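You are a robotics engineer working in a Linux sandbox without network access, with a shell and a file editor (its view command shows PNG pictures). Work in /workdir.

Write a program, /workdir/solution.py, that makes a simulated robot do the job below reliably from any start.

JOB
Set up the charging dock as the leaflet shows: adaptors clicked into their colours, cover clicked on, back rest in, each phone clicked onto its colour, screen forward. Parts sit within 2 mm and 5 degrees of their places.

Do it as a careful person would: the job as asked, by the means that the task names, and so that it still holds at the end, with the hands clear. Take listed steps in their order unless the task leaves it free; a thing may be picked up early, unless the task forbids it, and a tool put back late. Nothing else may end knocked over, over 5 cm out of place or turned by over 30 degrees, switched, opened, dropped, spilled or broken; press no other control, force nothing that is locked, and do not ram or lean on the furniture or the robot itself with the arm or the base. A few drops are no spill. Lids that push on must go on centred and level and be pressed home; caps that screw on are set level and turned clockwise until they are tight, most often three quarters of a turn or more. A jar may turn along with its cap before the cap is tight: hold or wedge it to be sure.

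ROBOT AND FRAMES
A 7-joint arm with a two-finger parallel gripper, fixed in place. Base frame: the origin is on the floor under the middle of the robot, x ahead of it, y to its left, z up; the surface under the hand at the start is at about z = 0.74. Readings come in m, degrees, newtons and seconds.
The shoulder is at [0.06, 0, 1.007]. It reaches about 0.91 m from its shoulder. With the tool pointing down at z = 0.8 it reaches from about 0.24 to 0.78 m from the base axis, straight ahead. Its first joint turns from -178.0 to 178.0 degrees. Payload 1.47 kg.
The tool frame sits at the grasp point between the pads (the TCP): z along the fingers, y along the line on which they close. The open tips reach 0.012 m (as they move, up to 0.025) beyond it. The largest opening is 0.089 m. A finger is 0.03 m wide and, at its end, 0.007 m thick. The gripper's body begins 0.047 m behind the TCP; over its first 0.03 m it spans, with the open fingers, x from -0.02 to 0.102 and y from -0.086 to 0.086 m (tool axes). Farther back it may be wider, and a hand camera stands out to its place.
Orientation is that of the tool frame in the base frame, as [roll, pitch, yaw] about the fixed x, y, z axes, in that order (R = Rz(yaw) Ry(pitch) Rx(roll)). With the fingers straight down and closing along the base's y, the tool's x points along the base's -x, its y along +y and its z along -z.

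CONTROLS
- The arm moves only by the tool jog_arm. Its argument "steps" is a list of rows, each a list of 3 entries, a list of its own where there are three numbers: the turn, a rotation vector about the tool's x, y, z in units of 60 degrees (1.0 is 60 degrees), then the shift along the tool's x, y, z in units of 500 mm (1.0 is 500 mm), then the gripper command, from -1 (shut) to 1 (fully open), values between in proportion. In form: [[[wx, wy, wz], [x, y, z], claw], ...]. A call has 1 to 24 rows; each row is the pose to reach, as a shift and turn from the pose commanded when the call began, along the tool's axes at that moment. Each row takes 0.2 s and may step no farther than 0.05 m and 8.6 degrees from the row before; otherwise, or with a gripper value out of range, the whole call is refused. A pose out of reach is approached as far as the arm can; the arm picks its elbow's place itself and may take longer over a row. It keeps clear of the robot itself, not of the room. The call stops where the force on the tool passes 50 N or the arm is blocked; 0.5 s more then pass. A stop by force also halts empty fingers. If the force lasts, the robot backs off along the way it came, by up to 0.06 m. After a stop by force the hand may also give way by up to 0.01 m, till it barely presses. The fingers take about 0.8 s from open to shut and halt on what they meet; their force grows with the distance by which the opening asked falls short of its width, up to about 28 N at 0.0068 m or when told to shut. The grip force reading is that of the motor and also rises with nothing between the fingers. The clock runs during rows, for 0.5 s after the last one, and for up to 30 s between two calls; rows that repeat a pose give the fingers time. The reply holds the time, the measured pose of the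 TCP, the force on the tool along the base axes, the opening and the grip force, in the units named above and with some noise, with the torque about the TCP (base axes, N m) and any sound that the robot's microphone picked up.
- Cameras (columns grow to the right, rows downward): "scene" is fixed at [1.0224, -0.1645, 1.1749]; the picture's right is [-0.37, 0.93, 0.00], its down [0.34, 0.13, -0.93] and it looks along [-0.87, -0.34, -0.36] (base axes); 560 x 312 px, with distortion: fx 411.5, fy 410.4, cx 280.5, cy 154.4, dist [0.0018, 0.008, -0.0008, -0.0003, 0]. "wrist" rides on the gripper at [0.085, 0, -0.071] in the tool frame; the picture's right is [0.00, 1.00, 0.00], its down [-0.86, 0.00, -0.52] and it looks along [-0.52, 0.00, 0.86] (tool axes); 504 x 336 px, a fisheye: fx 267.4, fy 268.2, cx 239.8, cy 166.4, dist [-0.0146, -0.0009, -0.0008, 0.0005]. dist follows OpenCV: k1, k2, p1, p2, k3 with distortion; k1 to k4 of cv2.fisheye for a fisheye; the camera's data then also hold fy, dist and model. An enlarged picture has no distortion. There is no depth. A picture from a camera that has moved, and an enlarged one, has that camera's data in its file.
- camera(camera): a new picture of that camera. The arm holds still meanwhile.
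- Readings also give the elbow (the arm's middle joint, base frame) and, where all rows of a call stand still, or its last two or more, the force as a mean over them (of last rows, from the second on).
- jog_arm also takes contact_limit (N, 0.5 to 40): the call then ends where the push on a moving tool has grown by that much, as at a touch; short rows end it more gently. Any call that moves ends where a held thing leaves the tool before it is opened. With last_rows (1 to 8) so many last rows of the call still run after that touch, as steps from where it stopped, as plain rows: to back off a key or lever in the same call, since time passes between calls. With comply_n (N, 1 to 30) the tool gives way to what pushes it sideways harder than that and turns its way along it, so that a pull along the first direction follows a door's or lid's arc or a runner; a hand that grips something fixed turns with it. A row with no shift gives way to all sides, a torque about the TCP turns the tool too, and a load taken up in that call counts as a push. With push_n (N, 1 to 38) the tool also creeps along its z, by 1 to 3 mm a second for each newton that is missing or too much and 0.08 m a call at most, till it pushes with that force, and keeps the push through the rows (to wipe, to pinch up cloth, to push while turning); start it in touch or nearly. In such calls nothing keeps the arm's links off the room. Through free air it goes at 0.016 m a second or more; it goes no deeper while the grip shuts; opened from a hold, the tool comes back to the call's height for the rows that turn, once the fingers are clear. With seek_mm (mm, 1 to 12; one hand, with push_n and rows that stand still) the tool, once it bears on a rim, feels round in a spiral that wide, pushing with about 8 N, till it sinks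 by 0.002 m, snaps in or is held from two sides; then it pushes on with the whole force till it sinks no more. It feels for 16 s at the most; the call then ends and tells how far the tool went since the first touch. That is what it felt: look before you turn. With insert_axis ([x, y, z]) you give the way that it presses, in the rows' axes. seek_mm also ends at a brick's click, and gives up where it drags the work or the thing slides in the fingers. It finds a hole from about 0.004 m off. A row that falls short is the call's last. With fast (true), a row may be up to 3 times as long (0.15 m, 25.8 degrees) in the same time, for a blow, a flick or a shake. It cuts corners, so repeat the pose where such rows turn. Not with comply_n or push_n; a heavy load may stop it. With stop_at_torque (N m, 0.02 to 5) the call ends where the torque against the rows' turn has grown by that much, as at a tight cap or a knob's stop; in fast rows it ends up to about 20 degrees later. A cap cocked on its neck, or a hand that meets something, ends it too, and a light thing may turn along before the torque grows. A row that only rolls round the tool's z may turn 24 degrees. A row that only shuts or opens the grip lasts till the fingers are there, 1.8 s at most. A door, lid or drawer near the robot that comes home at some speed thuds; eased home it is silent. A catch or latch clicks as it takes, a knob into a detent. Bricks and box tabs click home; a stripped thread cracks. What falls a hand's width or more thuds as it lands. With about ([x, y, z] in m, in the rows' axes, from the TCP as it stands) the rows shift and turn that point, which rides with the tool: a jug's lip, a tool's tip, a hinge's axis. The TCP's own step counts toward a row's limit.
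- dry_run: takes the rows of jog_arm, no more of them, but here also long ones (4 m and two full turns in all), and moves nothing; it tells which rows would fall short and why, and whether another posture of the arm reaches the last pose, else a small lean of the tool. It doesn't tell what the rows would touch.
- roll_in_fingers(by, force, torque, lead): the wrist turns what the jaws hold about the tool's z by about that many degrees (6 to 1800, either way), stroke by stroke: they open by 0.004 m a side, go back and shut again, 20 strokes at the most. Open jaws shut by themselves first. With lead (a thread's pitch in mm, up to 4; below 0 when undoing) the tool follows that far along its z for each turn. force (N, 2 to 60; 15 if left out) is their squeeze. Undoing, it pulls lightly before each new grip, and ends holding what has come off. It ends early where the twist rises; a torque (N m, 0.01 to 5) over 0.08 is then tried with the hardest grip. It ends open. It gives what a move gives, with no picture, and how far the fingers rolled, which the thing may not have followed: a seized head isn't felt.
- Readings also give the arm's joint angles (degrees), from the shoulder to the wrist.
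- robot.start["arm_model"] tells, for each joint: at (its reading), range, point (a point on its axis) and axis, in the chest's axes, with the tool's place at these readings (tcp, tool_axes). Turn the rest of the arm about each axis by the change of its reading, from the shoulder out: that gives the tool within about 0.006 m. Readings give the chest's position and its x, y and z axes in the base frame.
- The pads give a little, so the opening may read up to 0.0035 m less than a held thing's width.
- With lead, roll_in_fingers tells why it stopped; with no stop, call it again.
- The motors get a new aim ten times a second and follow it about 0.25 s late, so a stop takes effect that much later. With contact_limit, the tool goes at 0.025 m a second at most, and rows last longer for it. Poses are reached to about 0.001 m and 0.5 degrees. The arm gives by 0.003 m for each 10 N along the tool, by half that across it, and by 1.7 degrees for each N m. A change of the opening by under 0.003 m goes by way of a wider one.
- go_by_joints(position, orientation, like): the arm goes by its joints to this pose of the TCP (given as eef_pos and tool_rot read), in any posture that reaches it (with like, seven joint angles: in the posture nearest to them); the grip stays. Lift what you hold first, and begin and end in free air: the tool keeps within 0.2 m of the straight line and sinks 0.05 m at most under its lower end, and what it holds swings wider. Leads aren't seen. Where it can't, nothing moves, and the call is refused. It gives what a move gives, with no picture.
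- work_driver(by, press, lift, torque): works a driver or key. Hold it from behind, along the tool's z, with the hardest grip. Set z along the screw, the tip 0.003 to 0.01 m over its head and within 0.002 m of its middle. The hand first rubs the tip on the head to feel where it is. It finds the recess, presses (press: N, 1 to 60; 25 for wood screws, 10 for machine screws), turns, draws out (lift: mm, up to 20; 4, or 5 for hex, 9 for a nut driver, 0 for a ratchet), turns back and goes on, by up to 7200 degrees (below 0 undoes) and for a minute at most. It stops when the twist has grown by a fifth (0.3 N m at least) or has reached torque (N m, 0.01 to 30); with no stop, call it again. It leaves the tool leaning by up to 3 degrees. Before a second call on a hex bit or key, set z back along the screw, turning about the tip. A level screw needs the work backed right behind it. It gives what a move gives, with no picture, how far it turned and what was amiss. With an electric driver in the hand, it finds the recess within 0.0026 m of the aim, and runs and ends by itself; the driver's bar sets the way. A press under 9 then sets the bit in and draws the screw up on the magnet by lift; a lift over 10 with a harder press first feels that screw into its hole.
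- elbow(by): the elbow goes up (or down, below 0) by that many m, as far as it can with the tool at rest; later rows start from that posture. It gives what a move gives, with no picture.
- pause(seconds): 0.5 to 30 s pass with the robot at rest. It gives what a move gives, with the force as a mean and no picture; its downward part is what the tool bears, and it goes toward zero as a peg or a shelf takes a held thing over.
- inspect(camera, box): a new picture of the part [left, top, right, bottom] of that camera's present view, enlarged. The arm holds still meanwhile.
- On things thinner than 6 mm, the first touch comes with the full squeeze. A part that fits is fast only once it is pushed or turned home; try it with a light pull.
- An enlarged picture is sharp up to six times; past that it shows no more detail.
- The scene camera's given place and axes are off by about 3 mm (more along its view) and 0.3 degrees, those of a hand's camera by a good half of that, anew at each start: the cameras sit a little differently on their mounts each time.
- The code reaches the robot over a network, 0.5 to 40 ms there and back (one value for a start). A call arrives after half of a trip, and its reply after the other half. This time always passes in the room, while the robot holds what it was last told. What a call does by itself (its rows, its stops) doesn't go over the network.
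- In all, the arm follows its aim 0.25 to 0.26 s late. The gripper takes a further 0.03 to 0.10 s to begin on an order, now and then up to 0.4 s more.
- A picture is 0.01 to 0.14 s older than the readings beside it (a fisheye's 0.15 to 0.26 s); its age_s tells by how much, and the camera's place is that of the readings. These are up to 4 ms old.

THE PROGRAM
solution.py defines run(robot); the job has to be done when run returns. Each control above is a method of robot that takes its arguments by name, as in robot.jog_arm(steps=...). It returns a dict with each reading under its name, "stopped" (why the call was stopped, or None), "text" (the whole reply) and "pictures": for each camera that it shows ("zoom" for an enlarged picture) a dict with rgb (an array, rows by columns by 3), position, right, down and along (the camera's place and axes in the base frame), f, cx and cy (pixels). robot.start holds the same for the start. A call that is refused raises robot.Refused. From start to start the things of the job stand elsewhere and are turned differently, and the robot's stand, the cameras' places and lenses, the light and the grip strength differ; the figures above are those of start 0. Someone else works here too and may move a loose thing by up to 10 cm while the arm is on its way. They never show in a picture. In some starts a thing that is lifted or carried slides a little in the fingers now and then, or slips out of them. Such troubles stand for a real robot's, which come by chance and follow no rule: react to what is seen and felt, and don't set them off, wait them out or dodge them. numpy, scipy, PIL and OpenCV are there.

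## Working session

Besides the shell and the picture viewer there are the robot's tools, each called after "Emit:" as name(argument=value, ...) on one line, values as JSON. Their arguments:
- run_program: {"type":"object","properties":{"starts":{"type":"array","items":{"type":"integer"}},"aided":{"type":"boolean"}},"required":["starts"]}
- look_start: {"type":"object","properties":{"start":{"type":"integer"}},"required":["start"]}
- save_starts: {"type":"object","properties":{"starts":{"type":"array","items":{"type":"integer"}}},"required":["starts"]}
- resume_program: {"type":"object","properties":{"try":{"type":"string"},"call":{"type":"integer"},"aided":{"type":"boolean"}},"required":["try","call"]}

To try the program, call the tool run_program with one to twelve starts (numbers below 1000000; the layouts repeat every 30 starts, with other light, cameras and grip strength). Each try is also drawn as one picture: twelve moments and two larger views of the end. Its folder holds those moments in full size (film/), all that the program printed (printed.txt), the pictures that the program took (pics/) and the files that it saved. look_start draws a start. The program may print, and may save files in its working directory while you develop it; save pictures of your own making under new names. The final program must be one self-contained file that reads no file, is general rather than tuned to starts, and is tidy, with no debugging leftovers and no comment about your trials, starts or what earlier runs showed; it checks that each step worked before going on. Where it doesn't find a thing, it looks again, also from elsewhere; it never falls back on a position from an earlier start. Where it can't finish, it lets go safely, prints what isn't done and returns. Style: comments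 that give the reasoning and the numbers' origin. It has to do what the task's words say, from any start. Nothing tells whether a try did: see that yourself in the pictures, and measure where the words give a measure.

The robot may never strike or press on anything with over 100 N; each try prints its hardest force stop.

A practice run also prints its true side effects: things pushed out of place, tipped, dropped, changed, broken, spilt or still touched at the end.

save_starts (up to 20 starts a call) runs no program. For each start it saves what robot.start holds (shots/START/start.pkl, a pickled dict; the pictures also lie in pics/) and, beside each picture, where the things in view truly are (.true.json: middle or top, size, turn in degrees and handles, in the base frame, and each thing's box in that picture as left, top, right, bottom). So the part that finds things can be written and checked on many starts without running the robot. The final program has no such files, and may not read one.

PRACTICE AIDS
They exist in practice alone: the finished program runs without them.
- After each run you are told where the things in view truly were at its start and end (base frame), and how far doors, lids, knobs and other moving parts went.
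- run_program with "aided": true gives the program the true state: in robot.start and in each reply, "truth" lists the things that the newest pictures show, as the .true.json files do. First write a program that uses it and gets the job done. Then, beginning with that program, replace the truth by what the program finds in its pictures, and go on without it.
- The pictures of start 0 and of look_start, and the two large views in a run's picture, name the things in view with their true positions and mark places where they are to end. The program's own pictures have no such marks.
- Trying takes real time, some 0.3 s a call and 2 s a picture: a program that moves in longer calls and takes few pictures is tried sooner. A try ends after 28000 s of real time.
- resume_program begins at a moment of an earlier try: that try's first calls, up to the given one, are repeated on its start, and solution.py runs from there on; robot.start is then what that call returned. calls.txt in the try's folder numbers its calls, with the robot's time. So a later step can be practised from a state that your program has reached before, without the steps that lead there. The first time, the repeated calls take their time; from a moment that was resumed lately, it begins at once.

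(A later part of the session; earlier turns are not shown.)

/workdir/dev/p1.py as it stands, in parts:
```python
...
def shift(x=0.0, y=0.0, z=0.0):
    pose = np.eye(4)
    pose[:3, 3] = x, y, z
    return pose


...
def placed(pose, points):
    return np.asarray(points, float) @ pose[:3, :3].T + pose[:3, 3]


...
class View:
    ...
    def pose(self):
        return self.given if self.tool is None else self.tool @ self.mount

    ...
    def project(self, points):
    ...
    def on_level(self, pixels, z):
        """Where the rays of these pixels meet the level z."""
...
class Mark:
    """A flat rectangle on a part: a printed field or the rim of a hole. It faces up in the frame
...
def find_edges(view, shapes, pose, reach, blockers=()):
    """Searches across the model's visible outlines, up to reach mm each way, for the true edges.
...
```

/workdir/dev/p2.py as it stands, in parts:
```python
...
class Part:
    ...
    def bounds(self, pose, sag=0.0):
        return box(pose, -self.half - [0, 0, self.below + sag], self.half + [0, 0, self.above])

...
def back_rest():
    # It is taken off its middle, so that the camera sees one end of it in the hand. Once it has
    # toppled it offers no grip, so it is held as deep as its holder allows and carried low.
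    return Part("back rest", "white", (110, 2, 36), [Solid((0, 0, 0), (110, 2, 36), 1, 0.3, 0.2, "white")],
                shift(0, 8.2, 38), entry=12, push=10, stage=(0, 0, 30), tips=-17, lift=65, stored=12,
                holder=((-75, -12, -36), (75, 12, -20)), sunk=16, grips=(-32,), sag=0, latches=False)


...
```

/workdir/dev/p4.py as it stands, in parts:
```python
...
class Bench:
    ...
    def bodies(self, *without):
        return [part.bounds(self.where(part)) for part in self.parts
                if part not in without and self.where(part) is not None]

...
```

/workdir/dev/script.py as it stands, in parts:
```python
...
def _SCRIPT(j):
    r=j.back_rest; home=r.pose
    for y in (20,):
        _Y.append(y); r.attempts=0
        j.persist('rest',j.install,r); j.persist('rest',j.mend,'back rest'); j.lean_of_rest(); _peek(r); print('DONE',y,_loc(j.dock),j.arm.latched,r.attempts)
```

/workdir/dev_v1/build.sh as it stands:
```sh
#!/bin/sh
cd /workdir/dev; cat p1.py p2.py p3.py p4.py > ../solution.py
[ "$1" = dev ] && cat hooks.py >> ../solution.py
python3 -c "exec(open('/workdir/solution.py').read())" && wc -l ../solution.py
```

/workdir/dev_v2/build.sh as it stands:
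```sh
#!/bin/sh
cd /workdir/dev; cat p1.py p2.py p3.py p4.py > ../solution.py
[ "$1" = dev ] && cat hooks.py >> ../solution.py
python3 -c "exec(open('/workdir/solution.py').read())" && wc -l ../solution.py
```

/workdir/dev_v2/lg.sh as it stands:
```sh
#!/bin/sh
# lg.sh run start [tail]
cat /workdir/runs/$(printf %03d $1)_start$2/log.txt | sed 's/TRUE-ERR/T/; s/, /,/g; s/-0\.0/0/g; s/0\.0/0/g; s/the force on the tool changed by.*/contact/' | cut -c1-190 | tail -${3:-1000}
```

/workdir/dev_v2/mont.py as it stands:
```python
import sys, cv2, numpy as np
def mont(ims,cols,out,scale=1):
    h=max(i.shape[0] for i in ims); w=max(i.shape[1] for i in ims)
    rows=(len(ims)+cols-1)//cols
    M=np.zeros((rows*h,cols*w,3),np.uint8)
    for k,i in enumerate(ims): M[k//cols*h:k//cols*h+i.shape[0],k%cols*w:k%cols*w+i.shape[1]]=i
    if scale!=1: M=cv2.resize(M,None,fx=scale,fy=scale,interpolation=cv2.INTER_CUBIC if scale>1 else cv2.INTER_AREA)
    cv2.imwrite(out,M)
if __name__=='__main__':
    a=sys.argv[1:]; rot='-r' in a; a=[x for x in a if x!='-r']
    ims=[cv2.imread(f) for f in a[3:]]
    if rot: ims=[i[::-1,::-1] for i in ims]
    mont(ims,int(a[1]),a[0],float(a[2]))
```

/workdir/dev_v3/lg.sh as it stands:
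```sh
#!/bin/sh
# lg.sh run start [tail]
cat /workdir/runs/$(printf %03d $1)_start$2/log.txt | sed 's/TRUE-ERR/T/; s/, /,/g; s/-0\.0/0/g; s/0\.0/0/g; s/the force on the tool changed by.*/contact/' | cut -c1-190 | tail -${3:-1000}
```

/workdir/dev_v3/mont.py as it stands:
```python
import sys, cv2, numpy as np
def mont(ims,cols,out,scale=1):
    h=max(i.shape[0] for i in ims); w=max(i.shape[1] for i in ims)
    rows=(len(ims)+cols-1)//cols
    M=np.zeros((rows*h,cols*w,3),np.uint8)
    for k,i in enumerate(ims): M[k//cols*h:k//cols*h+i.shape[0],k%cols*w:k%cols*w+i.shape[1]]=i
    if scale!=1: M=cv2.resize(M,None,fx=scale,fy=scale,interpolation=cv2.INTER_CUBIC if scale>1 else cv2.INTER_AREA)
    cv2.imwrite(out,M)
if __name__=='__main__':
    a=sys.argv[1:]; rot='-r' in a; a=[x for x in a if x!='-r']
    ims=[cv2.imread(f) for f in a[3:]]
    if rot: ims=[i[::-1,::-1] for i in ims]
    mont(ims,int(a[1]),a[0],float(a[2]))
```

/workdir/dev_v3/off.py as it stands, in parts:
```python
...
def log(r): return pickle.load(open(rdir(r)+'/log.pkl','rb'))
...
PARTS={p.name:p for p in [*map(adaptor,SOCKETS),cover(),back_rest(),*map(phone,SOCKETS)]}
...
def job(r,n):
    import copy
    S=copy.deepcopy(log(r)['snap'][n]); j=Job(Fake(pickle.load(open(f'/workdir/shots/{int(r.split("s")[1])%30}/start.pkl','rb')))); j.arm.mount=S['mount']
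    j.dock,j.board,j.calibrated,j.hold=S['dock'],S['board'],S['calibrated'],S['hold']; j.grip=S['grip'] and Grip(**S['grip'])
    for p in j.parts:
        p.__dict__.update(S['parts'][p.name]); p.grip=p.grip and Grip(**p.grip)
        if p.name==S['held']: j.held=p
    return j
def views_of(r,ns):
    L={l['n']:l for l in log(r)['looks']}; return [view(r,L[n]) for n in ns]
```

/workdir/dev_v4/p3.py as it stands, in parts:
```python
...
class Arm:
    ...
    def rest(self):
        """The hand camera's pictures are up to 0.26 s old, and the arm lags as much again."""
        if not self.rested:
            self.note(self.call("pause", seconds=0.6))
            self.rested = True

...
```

```bash
cd /workdir; cat > dev/t11.py <<'E'
exec(open('/workdir/dev/off.py').read())
ims=[]
for r,n in (('61s58',368),('61s58',387),('61s58',403),('54s38',382)):
    j=job(r,n); v=views_of(r,[n])[0]; rest=j.back_rest; seat=j.dock@rest.seat
    rear = Mark((0, 0, rest.half[2]), rest.half[:2], 5, "white", "+y")
    pts,px,out=find_edges(v,[rear],seat@shift(y=2),3.2,j.bodies(rest)); ok=np.isfinite(px[:,0])
    y=placed(inv(seat),v.on_level(px[ok],seat[2,3]+36))[:,1]-2
    print(r,n,'eye',placed(inv(seat),v.pose[:3,3]).round(1),ok.sum(),'y',y[::3].round(1))
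    k=3; im=cv2.resize(v.rgb[...,::-1].astype(np.uint8),None,fx=k,fy=k,interpolation=cv2.INTER_CUBIC)
    for u in px[ok]: cv2.circle(im,tuple(((u+.5)*k).astype(int)),2,(0,0,255),-1)
    c=(v.project(placed(seat,[(0,0,36)]))[0]*k).astype(int); ims.append(im[max(c[1]-400,0):c[1]+400,c[0]-150:c[0]+150])
mont(ims,4,'/workdir/dev/a.png',1)
E
python3 dev/t11.py
```

```text
61s58 368 eye [-23.3   4.3 253.3] 50 y [ 2.8 -1.1  2.9  2.9  3.   3.   3.1  3.1  3.1 -0.7 -0.7  3.2  3.3 -0.6 -0.6 -0.6 -0.6]
61s58 387 eye [-21.8   4.4 254.6] 50 y [ 4.2 -0.8  4.3  4.3  4.4  4.5  4.5  4.5  4.5  4.5  0.5  0.4  0.3 -0.1 -0.2 -0.4 -0.2]
61s58 403 eye [-23.    4.4 254.9] 47 y [ 5.5  0.4  0.6  0.3  0.3  0.5  0.7  0.7  0.9  0.3  0.1  0.  -0.5 -0.6 -0.6 -0.3]
54s38 382 eye [-22.4   5.4 255.7] 30 y [ 3.5 -0.6  3.5  3.5  3.6  3.5  3.6  3.6  3.6  3.6]
```

View /workdir/dev/a.png

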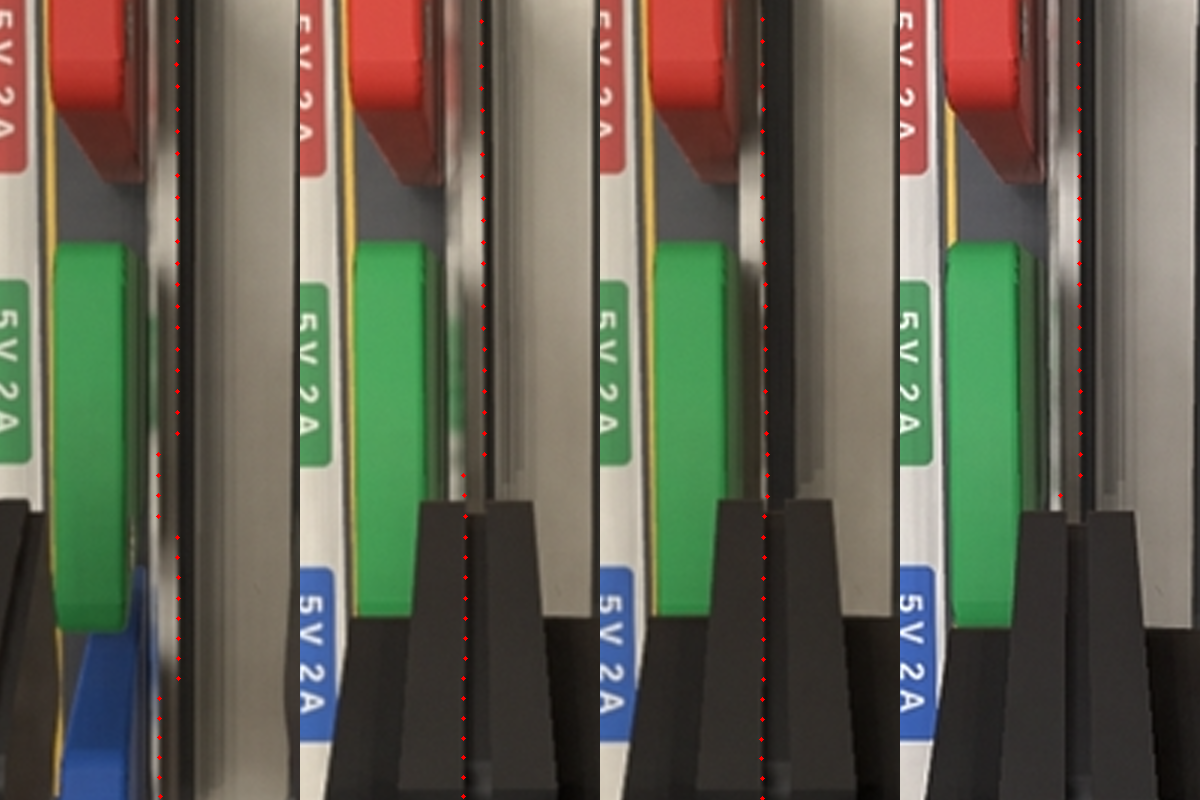

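```bash
cd /workdir; cat > dev/t12.py <<'E'
exec(open('/workdir/dev/off.py').read())
import re
rows=[]
for d in sorted(glob.glob('/workdir/runs/044_*')+glob.glob('/workdir/runs/05[14]_*')+glob.glob('/workdir/runs/061_*')):
    r=d.split('/')[-1].replace('_start','s')
    for m in re.finditer(r'\[(\d+)\] lean (\S+) TRUE-ERR \[(\S+), (\S+), .*tilt (\d+)',open(d+'/log.txt').read()):
        n=int(m[1]); S=log(r)['snap'][n]; v=views_of(r,[n])[0]; rest=back_rest(); seat=S['dock']@rest.seat
        rear = Mark((0, 0, rest.half[2]), rest.half[:2], 5, "white", "+y")
        pts,px,out=find_edges(v,[rear],seat@shift(y=2),3.2,[p.bounds(S['dock']@p.seat) for p in PARTS.values() if p.kind!='back rest']); ok=np.isfinite(px[:,0])
        y=placed(inv(seat),v.on_level(px[ok],seat[2,3]+36))[:,1]-2
        rows.append((int(m[5]),round(float(np.quantile(y,.75)),1),round(float(np.median(y)),1),int(ok.sum()),r))
for t in sorted({x[0] for x in rows}): print('tilt',t,'q75',[x[1] for x in sorted(rows) if x[0]==t],'\n   min n',min(x[3] for x in rows if x[0]==t))
E
python3 dev/t12.py; for a in "61 58" "54 38"; do sh dev/lg.sh $a | grep -A14 -m1 "] lean" | cut -c1-150; done
```

```text
tilt 0 q75 [-0.1, 0.1, 0.2, 0.4, 0.5, 0.5, 0.5, 0.6, 0.6, 0.6, 0.6, 0.6, 0.6, 0.6, 0.6, 0.7, 0.7, 0.8, 0.8, 0.8, 0.8, 0.8, 0.8, 0.8, 0.9, 1.0, 1.0, 1.0, 1.0, 1.0, 1.1, 1.1, 1.1, 1.1, 1.1, 1.1, 1.2, 1.2, 1.2, 1.3, 1.3, 1.3, 1.4, 1.7] 
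   min n 27
tilt 2 q75 [2.8, 3.1] 
   min n 50
tilt 3 q75 [3.6, 3.6] 
   min n 30
tilt 4 q75 [4.5, 4.6] 
   min n 50
[368] lean 2.9 T [0.2,-1.7,0.7,0,0,-0.1] tilt 2
lean 2.9
    [380] creep True [-0.4,0.1,0] [-0.1,-0.2,-0.2]
white back rest,attempt 1: it leant back
  [386] measure_dock dock share 1.00 d [0,-0.2,0,0,0,0] T [0.2,-0.1,0.7,0,0,0] tilt 0
[387] lean 2.4 T [0.2,-1.9,0.7,0,0,0] tilt 4
lean 2.4
    [396] creep True [-0.2,-0.2,0.2] [0.1,0,-0.1]
white back rest,attempt 2: it leant back
  [402] measure_dock dock share 1.00 d [0.2,-0.1,0,0,0,0] T [0.4,-0.2,0.7,0,0,0] tilt 0
[403] lean 0.3 T [0.4,0,0.7,0,0,0] tilt 0
lean 0.3
calls 404 real 601
[365] lean 3.5 T [1.3,-1.7,0.4,0,0,0.1] tilt 3
lean 3.5
    [375] creep True [0.1,-0.5,-0.2] [0,0,0]
white back rest,attempt 1: it leant back
  [381] measure_dock dock share 1.00 d [-0.2,0.3,0,0,0,0] T [0.1,0.4,0.4,0,0,0.1] tilt 0
[382] lean 3.5 T [1.1,-1.4,0.4,0,0,0.1] tilt 3
lean 3.5
    [391] creep True [0.1,-0.2,-1.1] [0,-0.1,-0.2]
white back rest,attempt 2: it leant back
  [397] measure_dock dock share 1.00 d [0,-0.5,0,0,0,0] T [0.1,-0.1,0.4,0,0,0.1] tilt 0
[398] lean 0.8 T [1.1,0.1,0.4,0,0,0.1] tilt 0
lean 0.8
calls 399 real 665
```

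```bash
cd /workdir; wc -l dev/p*.py; cat dev/build.sh
```

```text
  356 dev/p1.py
  252 dev/p2.py
  189 dev/p3.py
  753 dev/p4.py
   62 dev/plan.py
   18 dev/plan2.py
 1630 total
#!/bin/sh
# build.sh [dev [script.py|-] [RUNsSTART:call]]
cd /workdir/dev; cat p1.py p2.py p3.py p4.py > ../solution.py
[ "$1" = dev ] && cat hooks.py >> ../solution.py
[ -n "$2" -a "$2" != - ] && cat $2 >> ../solution.py
[ -n "$3" ] && python3 - "$3" >> ../solution.py <<'P'
import sys,base64
exec(open('/workdir/dev/off.py').read())
r,n=sys.argv[1].split(':'); S=dict(log(r)['snap'][int(n)],n=int(n)); print('_STATE=%r'%base64.b64encode(pickle.dumps(S)))
P
python3 -c "exec(open('/workdir/solution.py').read())" && wc -l ../solution.py
```

```bash
cd /workdir; cat dev/p1.py
```

```text
"""Sets up the charging dock: adaptors, cover, back rest, phones, in the leaflet's order.

The dock's printed marks calibrate the hand camera. Each part is then found in pictures, gripped
across its thickness, measured again between the fingers, and lowered onto the freshly measured
dock under a force guard. The click of its latch tells that it is home; the back rest has none,
so its depth is felt and its lean is looked at. A part that is moved or dropped is looked for,
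set right if need be, and taken again.

Lengths are in mm, angles in degrees, forces in N; poses are 4 x 4 matrices. The dock's frame
lies in the middle of its top: x from the red to the blue socket, y to the back, z up. A part's
frame lies in the middle of its body, with the same axes once it is fitted.
"""
import contextlib
import itertools
import re
from dataclasses import dataclass, replace

import cv2
import numpy as np
from numpy.linalg import inv, norm
from scipy.ndimage import gaussian_filter1d, map_coordinates
from scipy.optimize import least_squares
from scipy.spatial.transform import Rotation


class Setback(Exception):
    """A step did not work; it may work when it is begun afresh."""


# ---------------------------------------------------------------------------- geometry

def shift(x=0.0, y=0.0, z=0.0):
    pose = np.eye(4)
    pose[:3, 3] = x, y, z
    return pose


def turn(x=0.0, y=0.0, z=0.0):
    pose = np.eye(4)
    pose[:3, :3] = Rotation.from_rotvec([x, y, z], degrees=True).as_matrix()
    return pose


def moved(pose, by):
    """The pose after a shift by[:3] and a turn by[3:] in its own axes."""
    return pose @ shift(*by[:3]) @ turn(*by[3:])


def offset(pose, other):
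    """The shift and turn, in the axes of pose, that lead to the other pose."""
    step = inv(pose) @ other
    return np.r_[step[:3, 3], Rotation.from_matrix(step[:3, :3]).as_rotvec(degrees=True)]


def placed(pose, points):
    return np.asarray(points, float) @ pose[:3, :3].T + pose[:3, 3]


def heading(vector):
    return np.degrees(np.arctan2(vector[1], vector[0]))


def tilt(pose):
    return np.degrees(np.arccos(np.clip(pose[2, 2], -1, 1)))


def wrapped(angle):
    return (angle + 180) % 360 - 180


def box(pose, low, high):
    """A box from corner to corner in the frame of pose, as (its middle's pose, half sizes)."""
    low, high = np.array(low, float), np.array(high, float)
    return pose @ shift(*(low + high) / 2), (high - low) / 2


def gaps(poses, halves, other):
    """How far each of these boxes stays from the other one, by separating axes."""
    rel = inv(other[0]) @ poses
    own = rel[:, :3, :3].transpose(0, 2, 1)
    fixed = np.broadcast_to(np.eye(3), own.shape)
    crossed = np.cross(own[:, :, None], fixed[:, None]).reshape(-1, 9, 3)
    axes = np.concatenate([own, fixed, crossed], axis=1)
    length = norm(axes, axis=2)
    apart = (np.abs(np.einsum("nak,nk->na", axes, rel[:, :3, 3])) - np.abs(axes) @ other[1]
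             - np.einsum("nak,nk->na", np.abs(axes @ rel[:, :3, :3]), halves))
    return np.where(length > 0.05, apart / np.maximum(length, 0.05), -np.inf).max(axis=1)


# ---------------------------------------------------------------------------- the hand's shape

FINGER_HALF_WIDTH = 15.0
FULL_OPENING = 89.0


def tip_reach(opening):
    """How far the tips stand beyond the TCP; the fingers swing on an arc (measured by touch)."""
    return float(np.interp(opening, [20, 40, 60, 89], [25.3, 23.9, 21.2, 12.4]))


def hand_boxes(opening):
    """Wrist, plug, camera, body, fingers and knuckles in the tool frame, after the data sheet,
    pictures and touch."""
    tool, tip, pad = np.eye(4), tip_reach(opening), opening / 2
    boxes = [box(tool, (-40, -58, -300), (40, 58, -77)),
             box(tool, (-58, -22, -130), (-30, 22, -82)),
             box(tool, (20, -18, -135), (110, 18, -63)),
             box(tool, (-20, -55, -77), (26, 55, -47))]
    for side in (tool, turn(z=180)):
        boxes += [box(side, (-15, pad, tip - 7), (15, pad + 7.5, tip)),
                  box(side, (-15, pad, tip - 42), (15, pad + 14, tip - 7)),
                  box(side, (-19, pad + 2, tip - 62), (19, pad + 24, tip - 34)),
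                  box(side, (-19, pad + 8, -77), (19, max(pad + 42, 62), tip - 50))]
    return boxes


# ---------------------------------------------------------------------------- pictures

class View:
    """A picture and its camera. A hand camera's view also knows the tool that carried it."""

    def __init__(self, picture, tool=None, mount=None, opening=0.0):
        self.rgb = np.asarray(picture["rgb"], np.float32)[..., :3]
        self.size = np.array(self.rgb.shape[1::-1])
        self.focal = np.array([picture["f"], picture.get("fy", picture["f"])], float)
        self.centre = np.array([picture["cx"], picture["cy"]], float)
        self.fisheye = picture.get("model") == "fisheye"
        self.dist = np.array(picture.get("dist", np.zeros(5)), float)
        self.tool, self.mount, self.opening = tool, mount, opening
        self.given = shift(*np.multiply(picture["position"], 1000))
        axes = np.column_stack([picture["right"], picture["down"], picture["along"]])
        self.given[:3, :3] = Rotation.from_matrix(axes).as_matrix()

    @property
    def pose(self):
        return self.given if self.tool is None else self.tool @ self.mount

    def per_mm(self, pose):
        return self.focal[0] / norm(pose[:3, 3] - self.pose[:3, 3])

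    def project(self, points):
        x, y, z = placed(inv(self.pose), points).T
        if self.fisheye:
            off_axis = np.hypot(x, y) + 1e-9
            angle = np.arctan2(off_axis, z)
            scale = angle * np.polyval([*self.dist[::-1], 1], angle ** 2) / off_axis
        else:
            z = np.maximum(z, 1.0)
            squared = np.minimum((x * x + y * y) / z ** 2, 2.0)
            scale = (1 + self.dist[0] * squared + self.dist[1] * squared ** 2) / z
        return np.column_stack([x * scale, y * scale]) * self.focal + self.centre

    def on_level(self, pixels, z):
        """Where the rays of these pixels meet the level z."""
        flat = ((np.atleast_2d(pixels) - self.centre) / self.focal)[None]
        undistort = cv2.fisheye.undistortPoints if self.fisheye else cv2.undistortPoints
        flat = undistort(flat, np.eye(3), self.dist).reshape(-1, 2)
        rays = np.column_stack([flat, np.ones(len(flat))]) @ self.pose[:3, :3].T
        eye = self.pose[:3, 3]
        return eye + rays * ((z - eye[2]) / np.minimum(rays[:, 2], -1e-3))[:, None]

    def sees(self, points, blockers=()):
        """Which points lie in the picture, with neither the hand nor a blocker in the way."""
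        pixels = self.project(points)
        seen = np.all((pixels > 3) & (pixels < self.size - 4), axis=1)
        if self.tool is not None:
            in_sight = hand_boxes(self.opening + 0.8)[3:]
            blockers = [*blockers, *((self.tool @ at, half) for at, half in in_sight)]
        for at, half in blockers:
            eye = placed(inv(at), self.pose[:3, 3])
            ray = placed(inv(at), points) - eye + 1e-9
            ends = np.sort([(-half - eye) / ray, (half - eye) / ray], axis=0)
            enters, leaves = ends[0].max(axis=1), ends[1].min(axis=1)
            seen &= ~((enters < leaves) & (enters < 1) & (leaves > 0))
        return seen

    def sample(self, pixels):
        rows_cols = [pixels[..., 1], pixels[..., 0]]
        return np.stack([map_coordinates(self.rgb[..., k], rows_cols, order=1, mode="nearest")
                         for k in range(3)], axis=-1)


def strength(rgb, look):
    """How much colours have a look, scaled so that the things with it reach about 1 and the
    wood, the grey board and white stay near 0. Ratios, so that the exposure hardly matters."""
    r, g, b = rgb[..., 0], rgb[..., 1], rgb[..., 2]
    total = r + g + b + 40
    if look == "red":
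        return (r - g - np.abs(g - b)) / total / 0.34
    if look == "green":
        return (g - np.maximum(r, b)) / total / 0.17
    if look == "blue":
        return (b - np.maximum(r, g)) / total / 0.21
    if look == "yellow":
        return (np.minimum(r, g) - b - np.abs(r - g) / 2) / total / 0.2
    if look == "white":
        return np.log(rgb.min(axis=-1) + 15) / 0.6
    return -np.log(total) / 0.6


def blobs(view, look, level=0.45, least=4, known=()):
    """The convex outlines of the regions whose strength of that look passes the level, without
    the known things, each given by points round it."""
    mask = (strength(cv2.GaussianBlur(view.rgb, (0, 0), 0.6), look) > level).astype(np.uint8)
    for points in known:
        hull = cv2.convexHull(np.round(view.project(points)).astype(np.int32))
        cv2.fillConvexPoly(mask, hull, 0)
        cv2.polylines(mask, [hull], True, 0, 3)
    mask = cv2.morphologyEx(mask, cv2.MORPH_CLOSE, np.ones((3, 3), np.uint8))
    count, labels, stats, _ = cv2.connectedComponentsWithStats(mask)
    return [cv2.convexHull(np.argwhere(labels == k)[:, ::-1].astype(np.float32))[:, 0]
            for k in range(1, count) if stats[k, cv2.CC_STAT_AREA] >= least]


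def middle(outline):
    return (outline.min(axis=0) + outline.max(axis=0)) / 2


# ---------------------------------------------------------------------------- models of edges

class Mark:
    """A flat rectangle on a part: a printed field or the rim of a hole. It faces up in the frame
    `face`. look is that of its inside (None: any change). It counts only in searches of at most
    `within` mm, as it could be mistaken for a neighbouring edge in wider ones."""

    def __init__(self, centre, half, corner, look, sides="+x -x +y -y", within=np.inf, face=np.eye(4)):
        frame, points, tangents = face @ shift(*centre), [], []
        for side in sides.split():
            across = "xy".index(side[1])
            along, sign = np.eye(3)[1 - across], 1 if side[0] == "+" else -1
            span = half[1 - across] - corner
            for t in np.linspace(-span, span, int(np.clip(span, 5, 50))):
                points.append(sign * half[across] * np.eye(3)[across] + t * along)
                tangents.append(along)
        self.points, self.tangents = placed(frame, points), placed(face, tangents)
        self.centre, self.normal, self.look, self.within = frame[:3, 3], frame[:3, 2], look, within

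    def outline(self, view, pose):
        facing = (placed(inv(pose), view.pose[:3, 3]) - self.centre) @ self.normal > 0
        return (self.points, self.tangents) if facing else (np.empty((0, 3)), np.empty((0, 3)))


class Solid:
    """A box with the edges along `axis` rounded and the others bevelled, seen by its outline."""

    def __init__(self, centre, half, axis, corner, bevel, look, within=np.inf):
        self.centre, self.look, self.within = np.array(centre, float), look, within
        angles = np.radians(np.repeat([0, 90, 180, 270], 5) + np.tile(np.linspace(0, 90, 5), 4))
        quadrant = np.repeat([[1, 1], [-1, 1], [-1, -1], [1, -1]], 5, axis=0)
        core = quadrant * (np.delete(half, axis) - corner)
        ring = np.column_stack([np.cos(angles), np.sin(angles)])
        self.points = self.centre + np.vstack([
            np.insert(core + (corner - inset) * ring, axis,
                      sign * (half[axis] - bevel + inset), axis=1)
            for sign in (-1, 1) for inset in (0, bevel)])

    def outline(self, view, pose):
        eye = placed(inv(view.pose) @ pose, self.points)
        flat = (eye[:, :2] / np.maximum(eye[:, 2:], 1) * view.focal).astype(np.float32)
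        hull = cv2.convexHull(flat, returnPoints=False)[:, 0]
        hull = np.append(hull, hull[0])
        run = np.r_[0, np.cumsum(norm(np.diff(flat[hull], axis=0), axis=1) + 1e-6)]
        at = np.linspace(0, run[-1], int(np.clip(run[-1] / 2, 24, 600)), endpoint=False)
        side = np.searchsorted(run, at, side="right") - 1
        first, second = self.points[hull[side]], self.points[hull[side + 1]]
        share = ((at - run[side]) / np.diff(run)[side])[:, None]
        return first + share * (second - first), (second - first) / norm(second - first, axis=1)[:, None]


def find_edges(view, shapes, pose, reach, blockers=()):
    """Searches across the model's visible outlines, up to reach mm each way, for the true edges.
    Gives the model's points, the pixels found for them (nan if none) and the search directions."""
    found = [(np.empty((0, 3)), np.empty((0, 2)), np.empty((0, 2)))]
    for shape in shapes:
        if reach > shape.within:
            continue
        points, tangents = shape.outline(view, pose)
        seen = view.sees(placed(pose, points), blockers)
        if not seen.any():
            continue
        points, tangents = points[seen], tangents[seen]
        world = placed(pose, points)
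        pixels = view.project(world)
        along = view.project(placed(pose, points + 0.05 * tangents)) - pixels
        along /= norm(along, axis=1)[:, None] + 1e-12
        out = along[:, ::-1] * [1, -1]
        inside = view.project(placed(pose, [shape.centre]))
        out *= np.sign(np.sum(out * (pixels - inside), axis=1))[:, None]

        span = max(2.0, reach * view.focal[0] / np.median(norm(world - view.pose[:3, 3], axis=1)))
        steps = np.arange(-round(2 * span) - 8, round(2 * span) + 9) / 2
        line = pixels[:, None] + steps[None, :, None] * out[:, None]
        colours = np.mean([view.sample(line + k * along[:, None]) for k in (-1, 0, 1)], axis=0)
        slope = gaussian_filter1d(colours, 1.8, axis=1, order=1)
        if shape.look is None:
            drop = norm(slope, axis=2) / (gaussian_filter1d(colours.mean(axis=2), 4, axis=1) + 30)
        else:
            drop = -gaussian_filter1d(strength(colours, shape.look), 2.2, axis=1, order=1)
        nearness = (np.abs(steps) <= span) / (1 + 0.7 * (steps / span) ** 2)
        best = np.argmax(drop * nearness, axis=1)
        rows = np.arange(len(best))

        # The look tells which edge it is; the plain colour change places it without bias.
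        change = colours[rows, np.maximum(best - 5, 0)] - colours[rows, np.minimum(best + 5, len(steps) - 1)]
        steep = -np.einsum("nsk,nk->ns", slope, change)
        close = np.abs(np.arange(len(steps)) - best[:, None]) <= 3
        peak = np.clip(np.argmax(np.where(close, steep, -np.inf), axis=1), 1, len(steps) - 2)
        before, top, after = (steep[rows, peak + k] for k in (-1, 0, 1))
        between = np.clip((before - after) / (2 * (before - 2 * top + after) - 1e-9), -1, 1)
        edge = pixels + out * (steps[peak] + between / 2)[:, None]
        edge[drop[rows, best] < 0.02] = np.nan
        found.append((points, edge, out))
    return [np.vstack(column) for column in zip(*found)]


def misses(view, pose, edges):
    """How many pixels the model's points lie from the edges found for them."""
    points, pixels, out = edges
    return np.sum((view.project(placed(pose, points)) - pixels) * out, axis=1)


def robust_solve(errors, start, spread, scale, noise):
    """Least squares with Cauchy weights on errors(x) (pixels, each uncertain by noise; nan is
    left out), with x held to 0 +- spread."""
    x, spread = np.array(start, float), np.array(spread, float)
    for _ in range(5):
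        now = errors(x)
        use = np.isfinite(now)
        slopes = np.column_stack([(errors(x + 0.01 * e) - now)[use] / 0.01 for e in np.eye(len(x))])
        weighted = slopes.T / (1 + (now[use] / scale) ** 2) / noise ** 2
        x -= np.linalg.solve(weighted @ slopes + np.diag(spread ** -2),
                             weighted @ now[use] + x * spread ** -2)
    return x


def fit(views, shapes, guess, spread, reaches, blockers=()):
    """The pose near the guess (within about spread, per axis) that lays the shapes on the
    pictures' edges, and the share of their visible outline that then lies on an edge."""
    x = np.zeros(6)
    for reach in reaches:
        edges = [find_edges(v, shapes, moved(guess, x), reach, blockers) for v in views]

        def errors(by):
            return np.concatenate([misses(v, moved(guess, by), e) for v, e in zip(views, edges)])

        per_mm = np.mean([view.per_mm(guess) for view in views])
        # An edge's points err together, so the whole outline counts as four measurements.
        noise = np.hypot(0.3, 0.08 * per_mm) * np.sqrt(len(errors(x)) / 4 + 1)
        x = robust_solve(errors, x, spread, max(0.6, reach * per_mm / 4), noise)
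    # Several views agree with each other only as well as the camera's place is known.
    hits = np.abs(errors(x)) < max(1.0, (0.25 if len(views) == 1 else 0.6) * per_mm)
    # A long part's sides also match when it lies further along, so its cross edges count apart.
    out = np.vstack([found[2] for found in edges])
    sides = np.abs(out @ np.linalg.eigh(out.T @ out)[1][:, 1]) > 0.7
    share = min(hits[sides].sum() / max(sides.sum(), 20), hits[~sides].sum() / max((~sides).sum(), 3))
    return moved(guess, x), share
```

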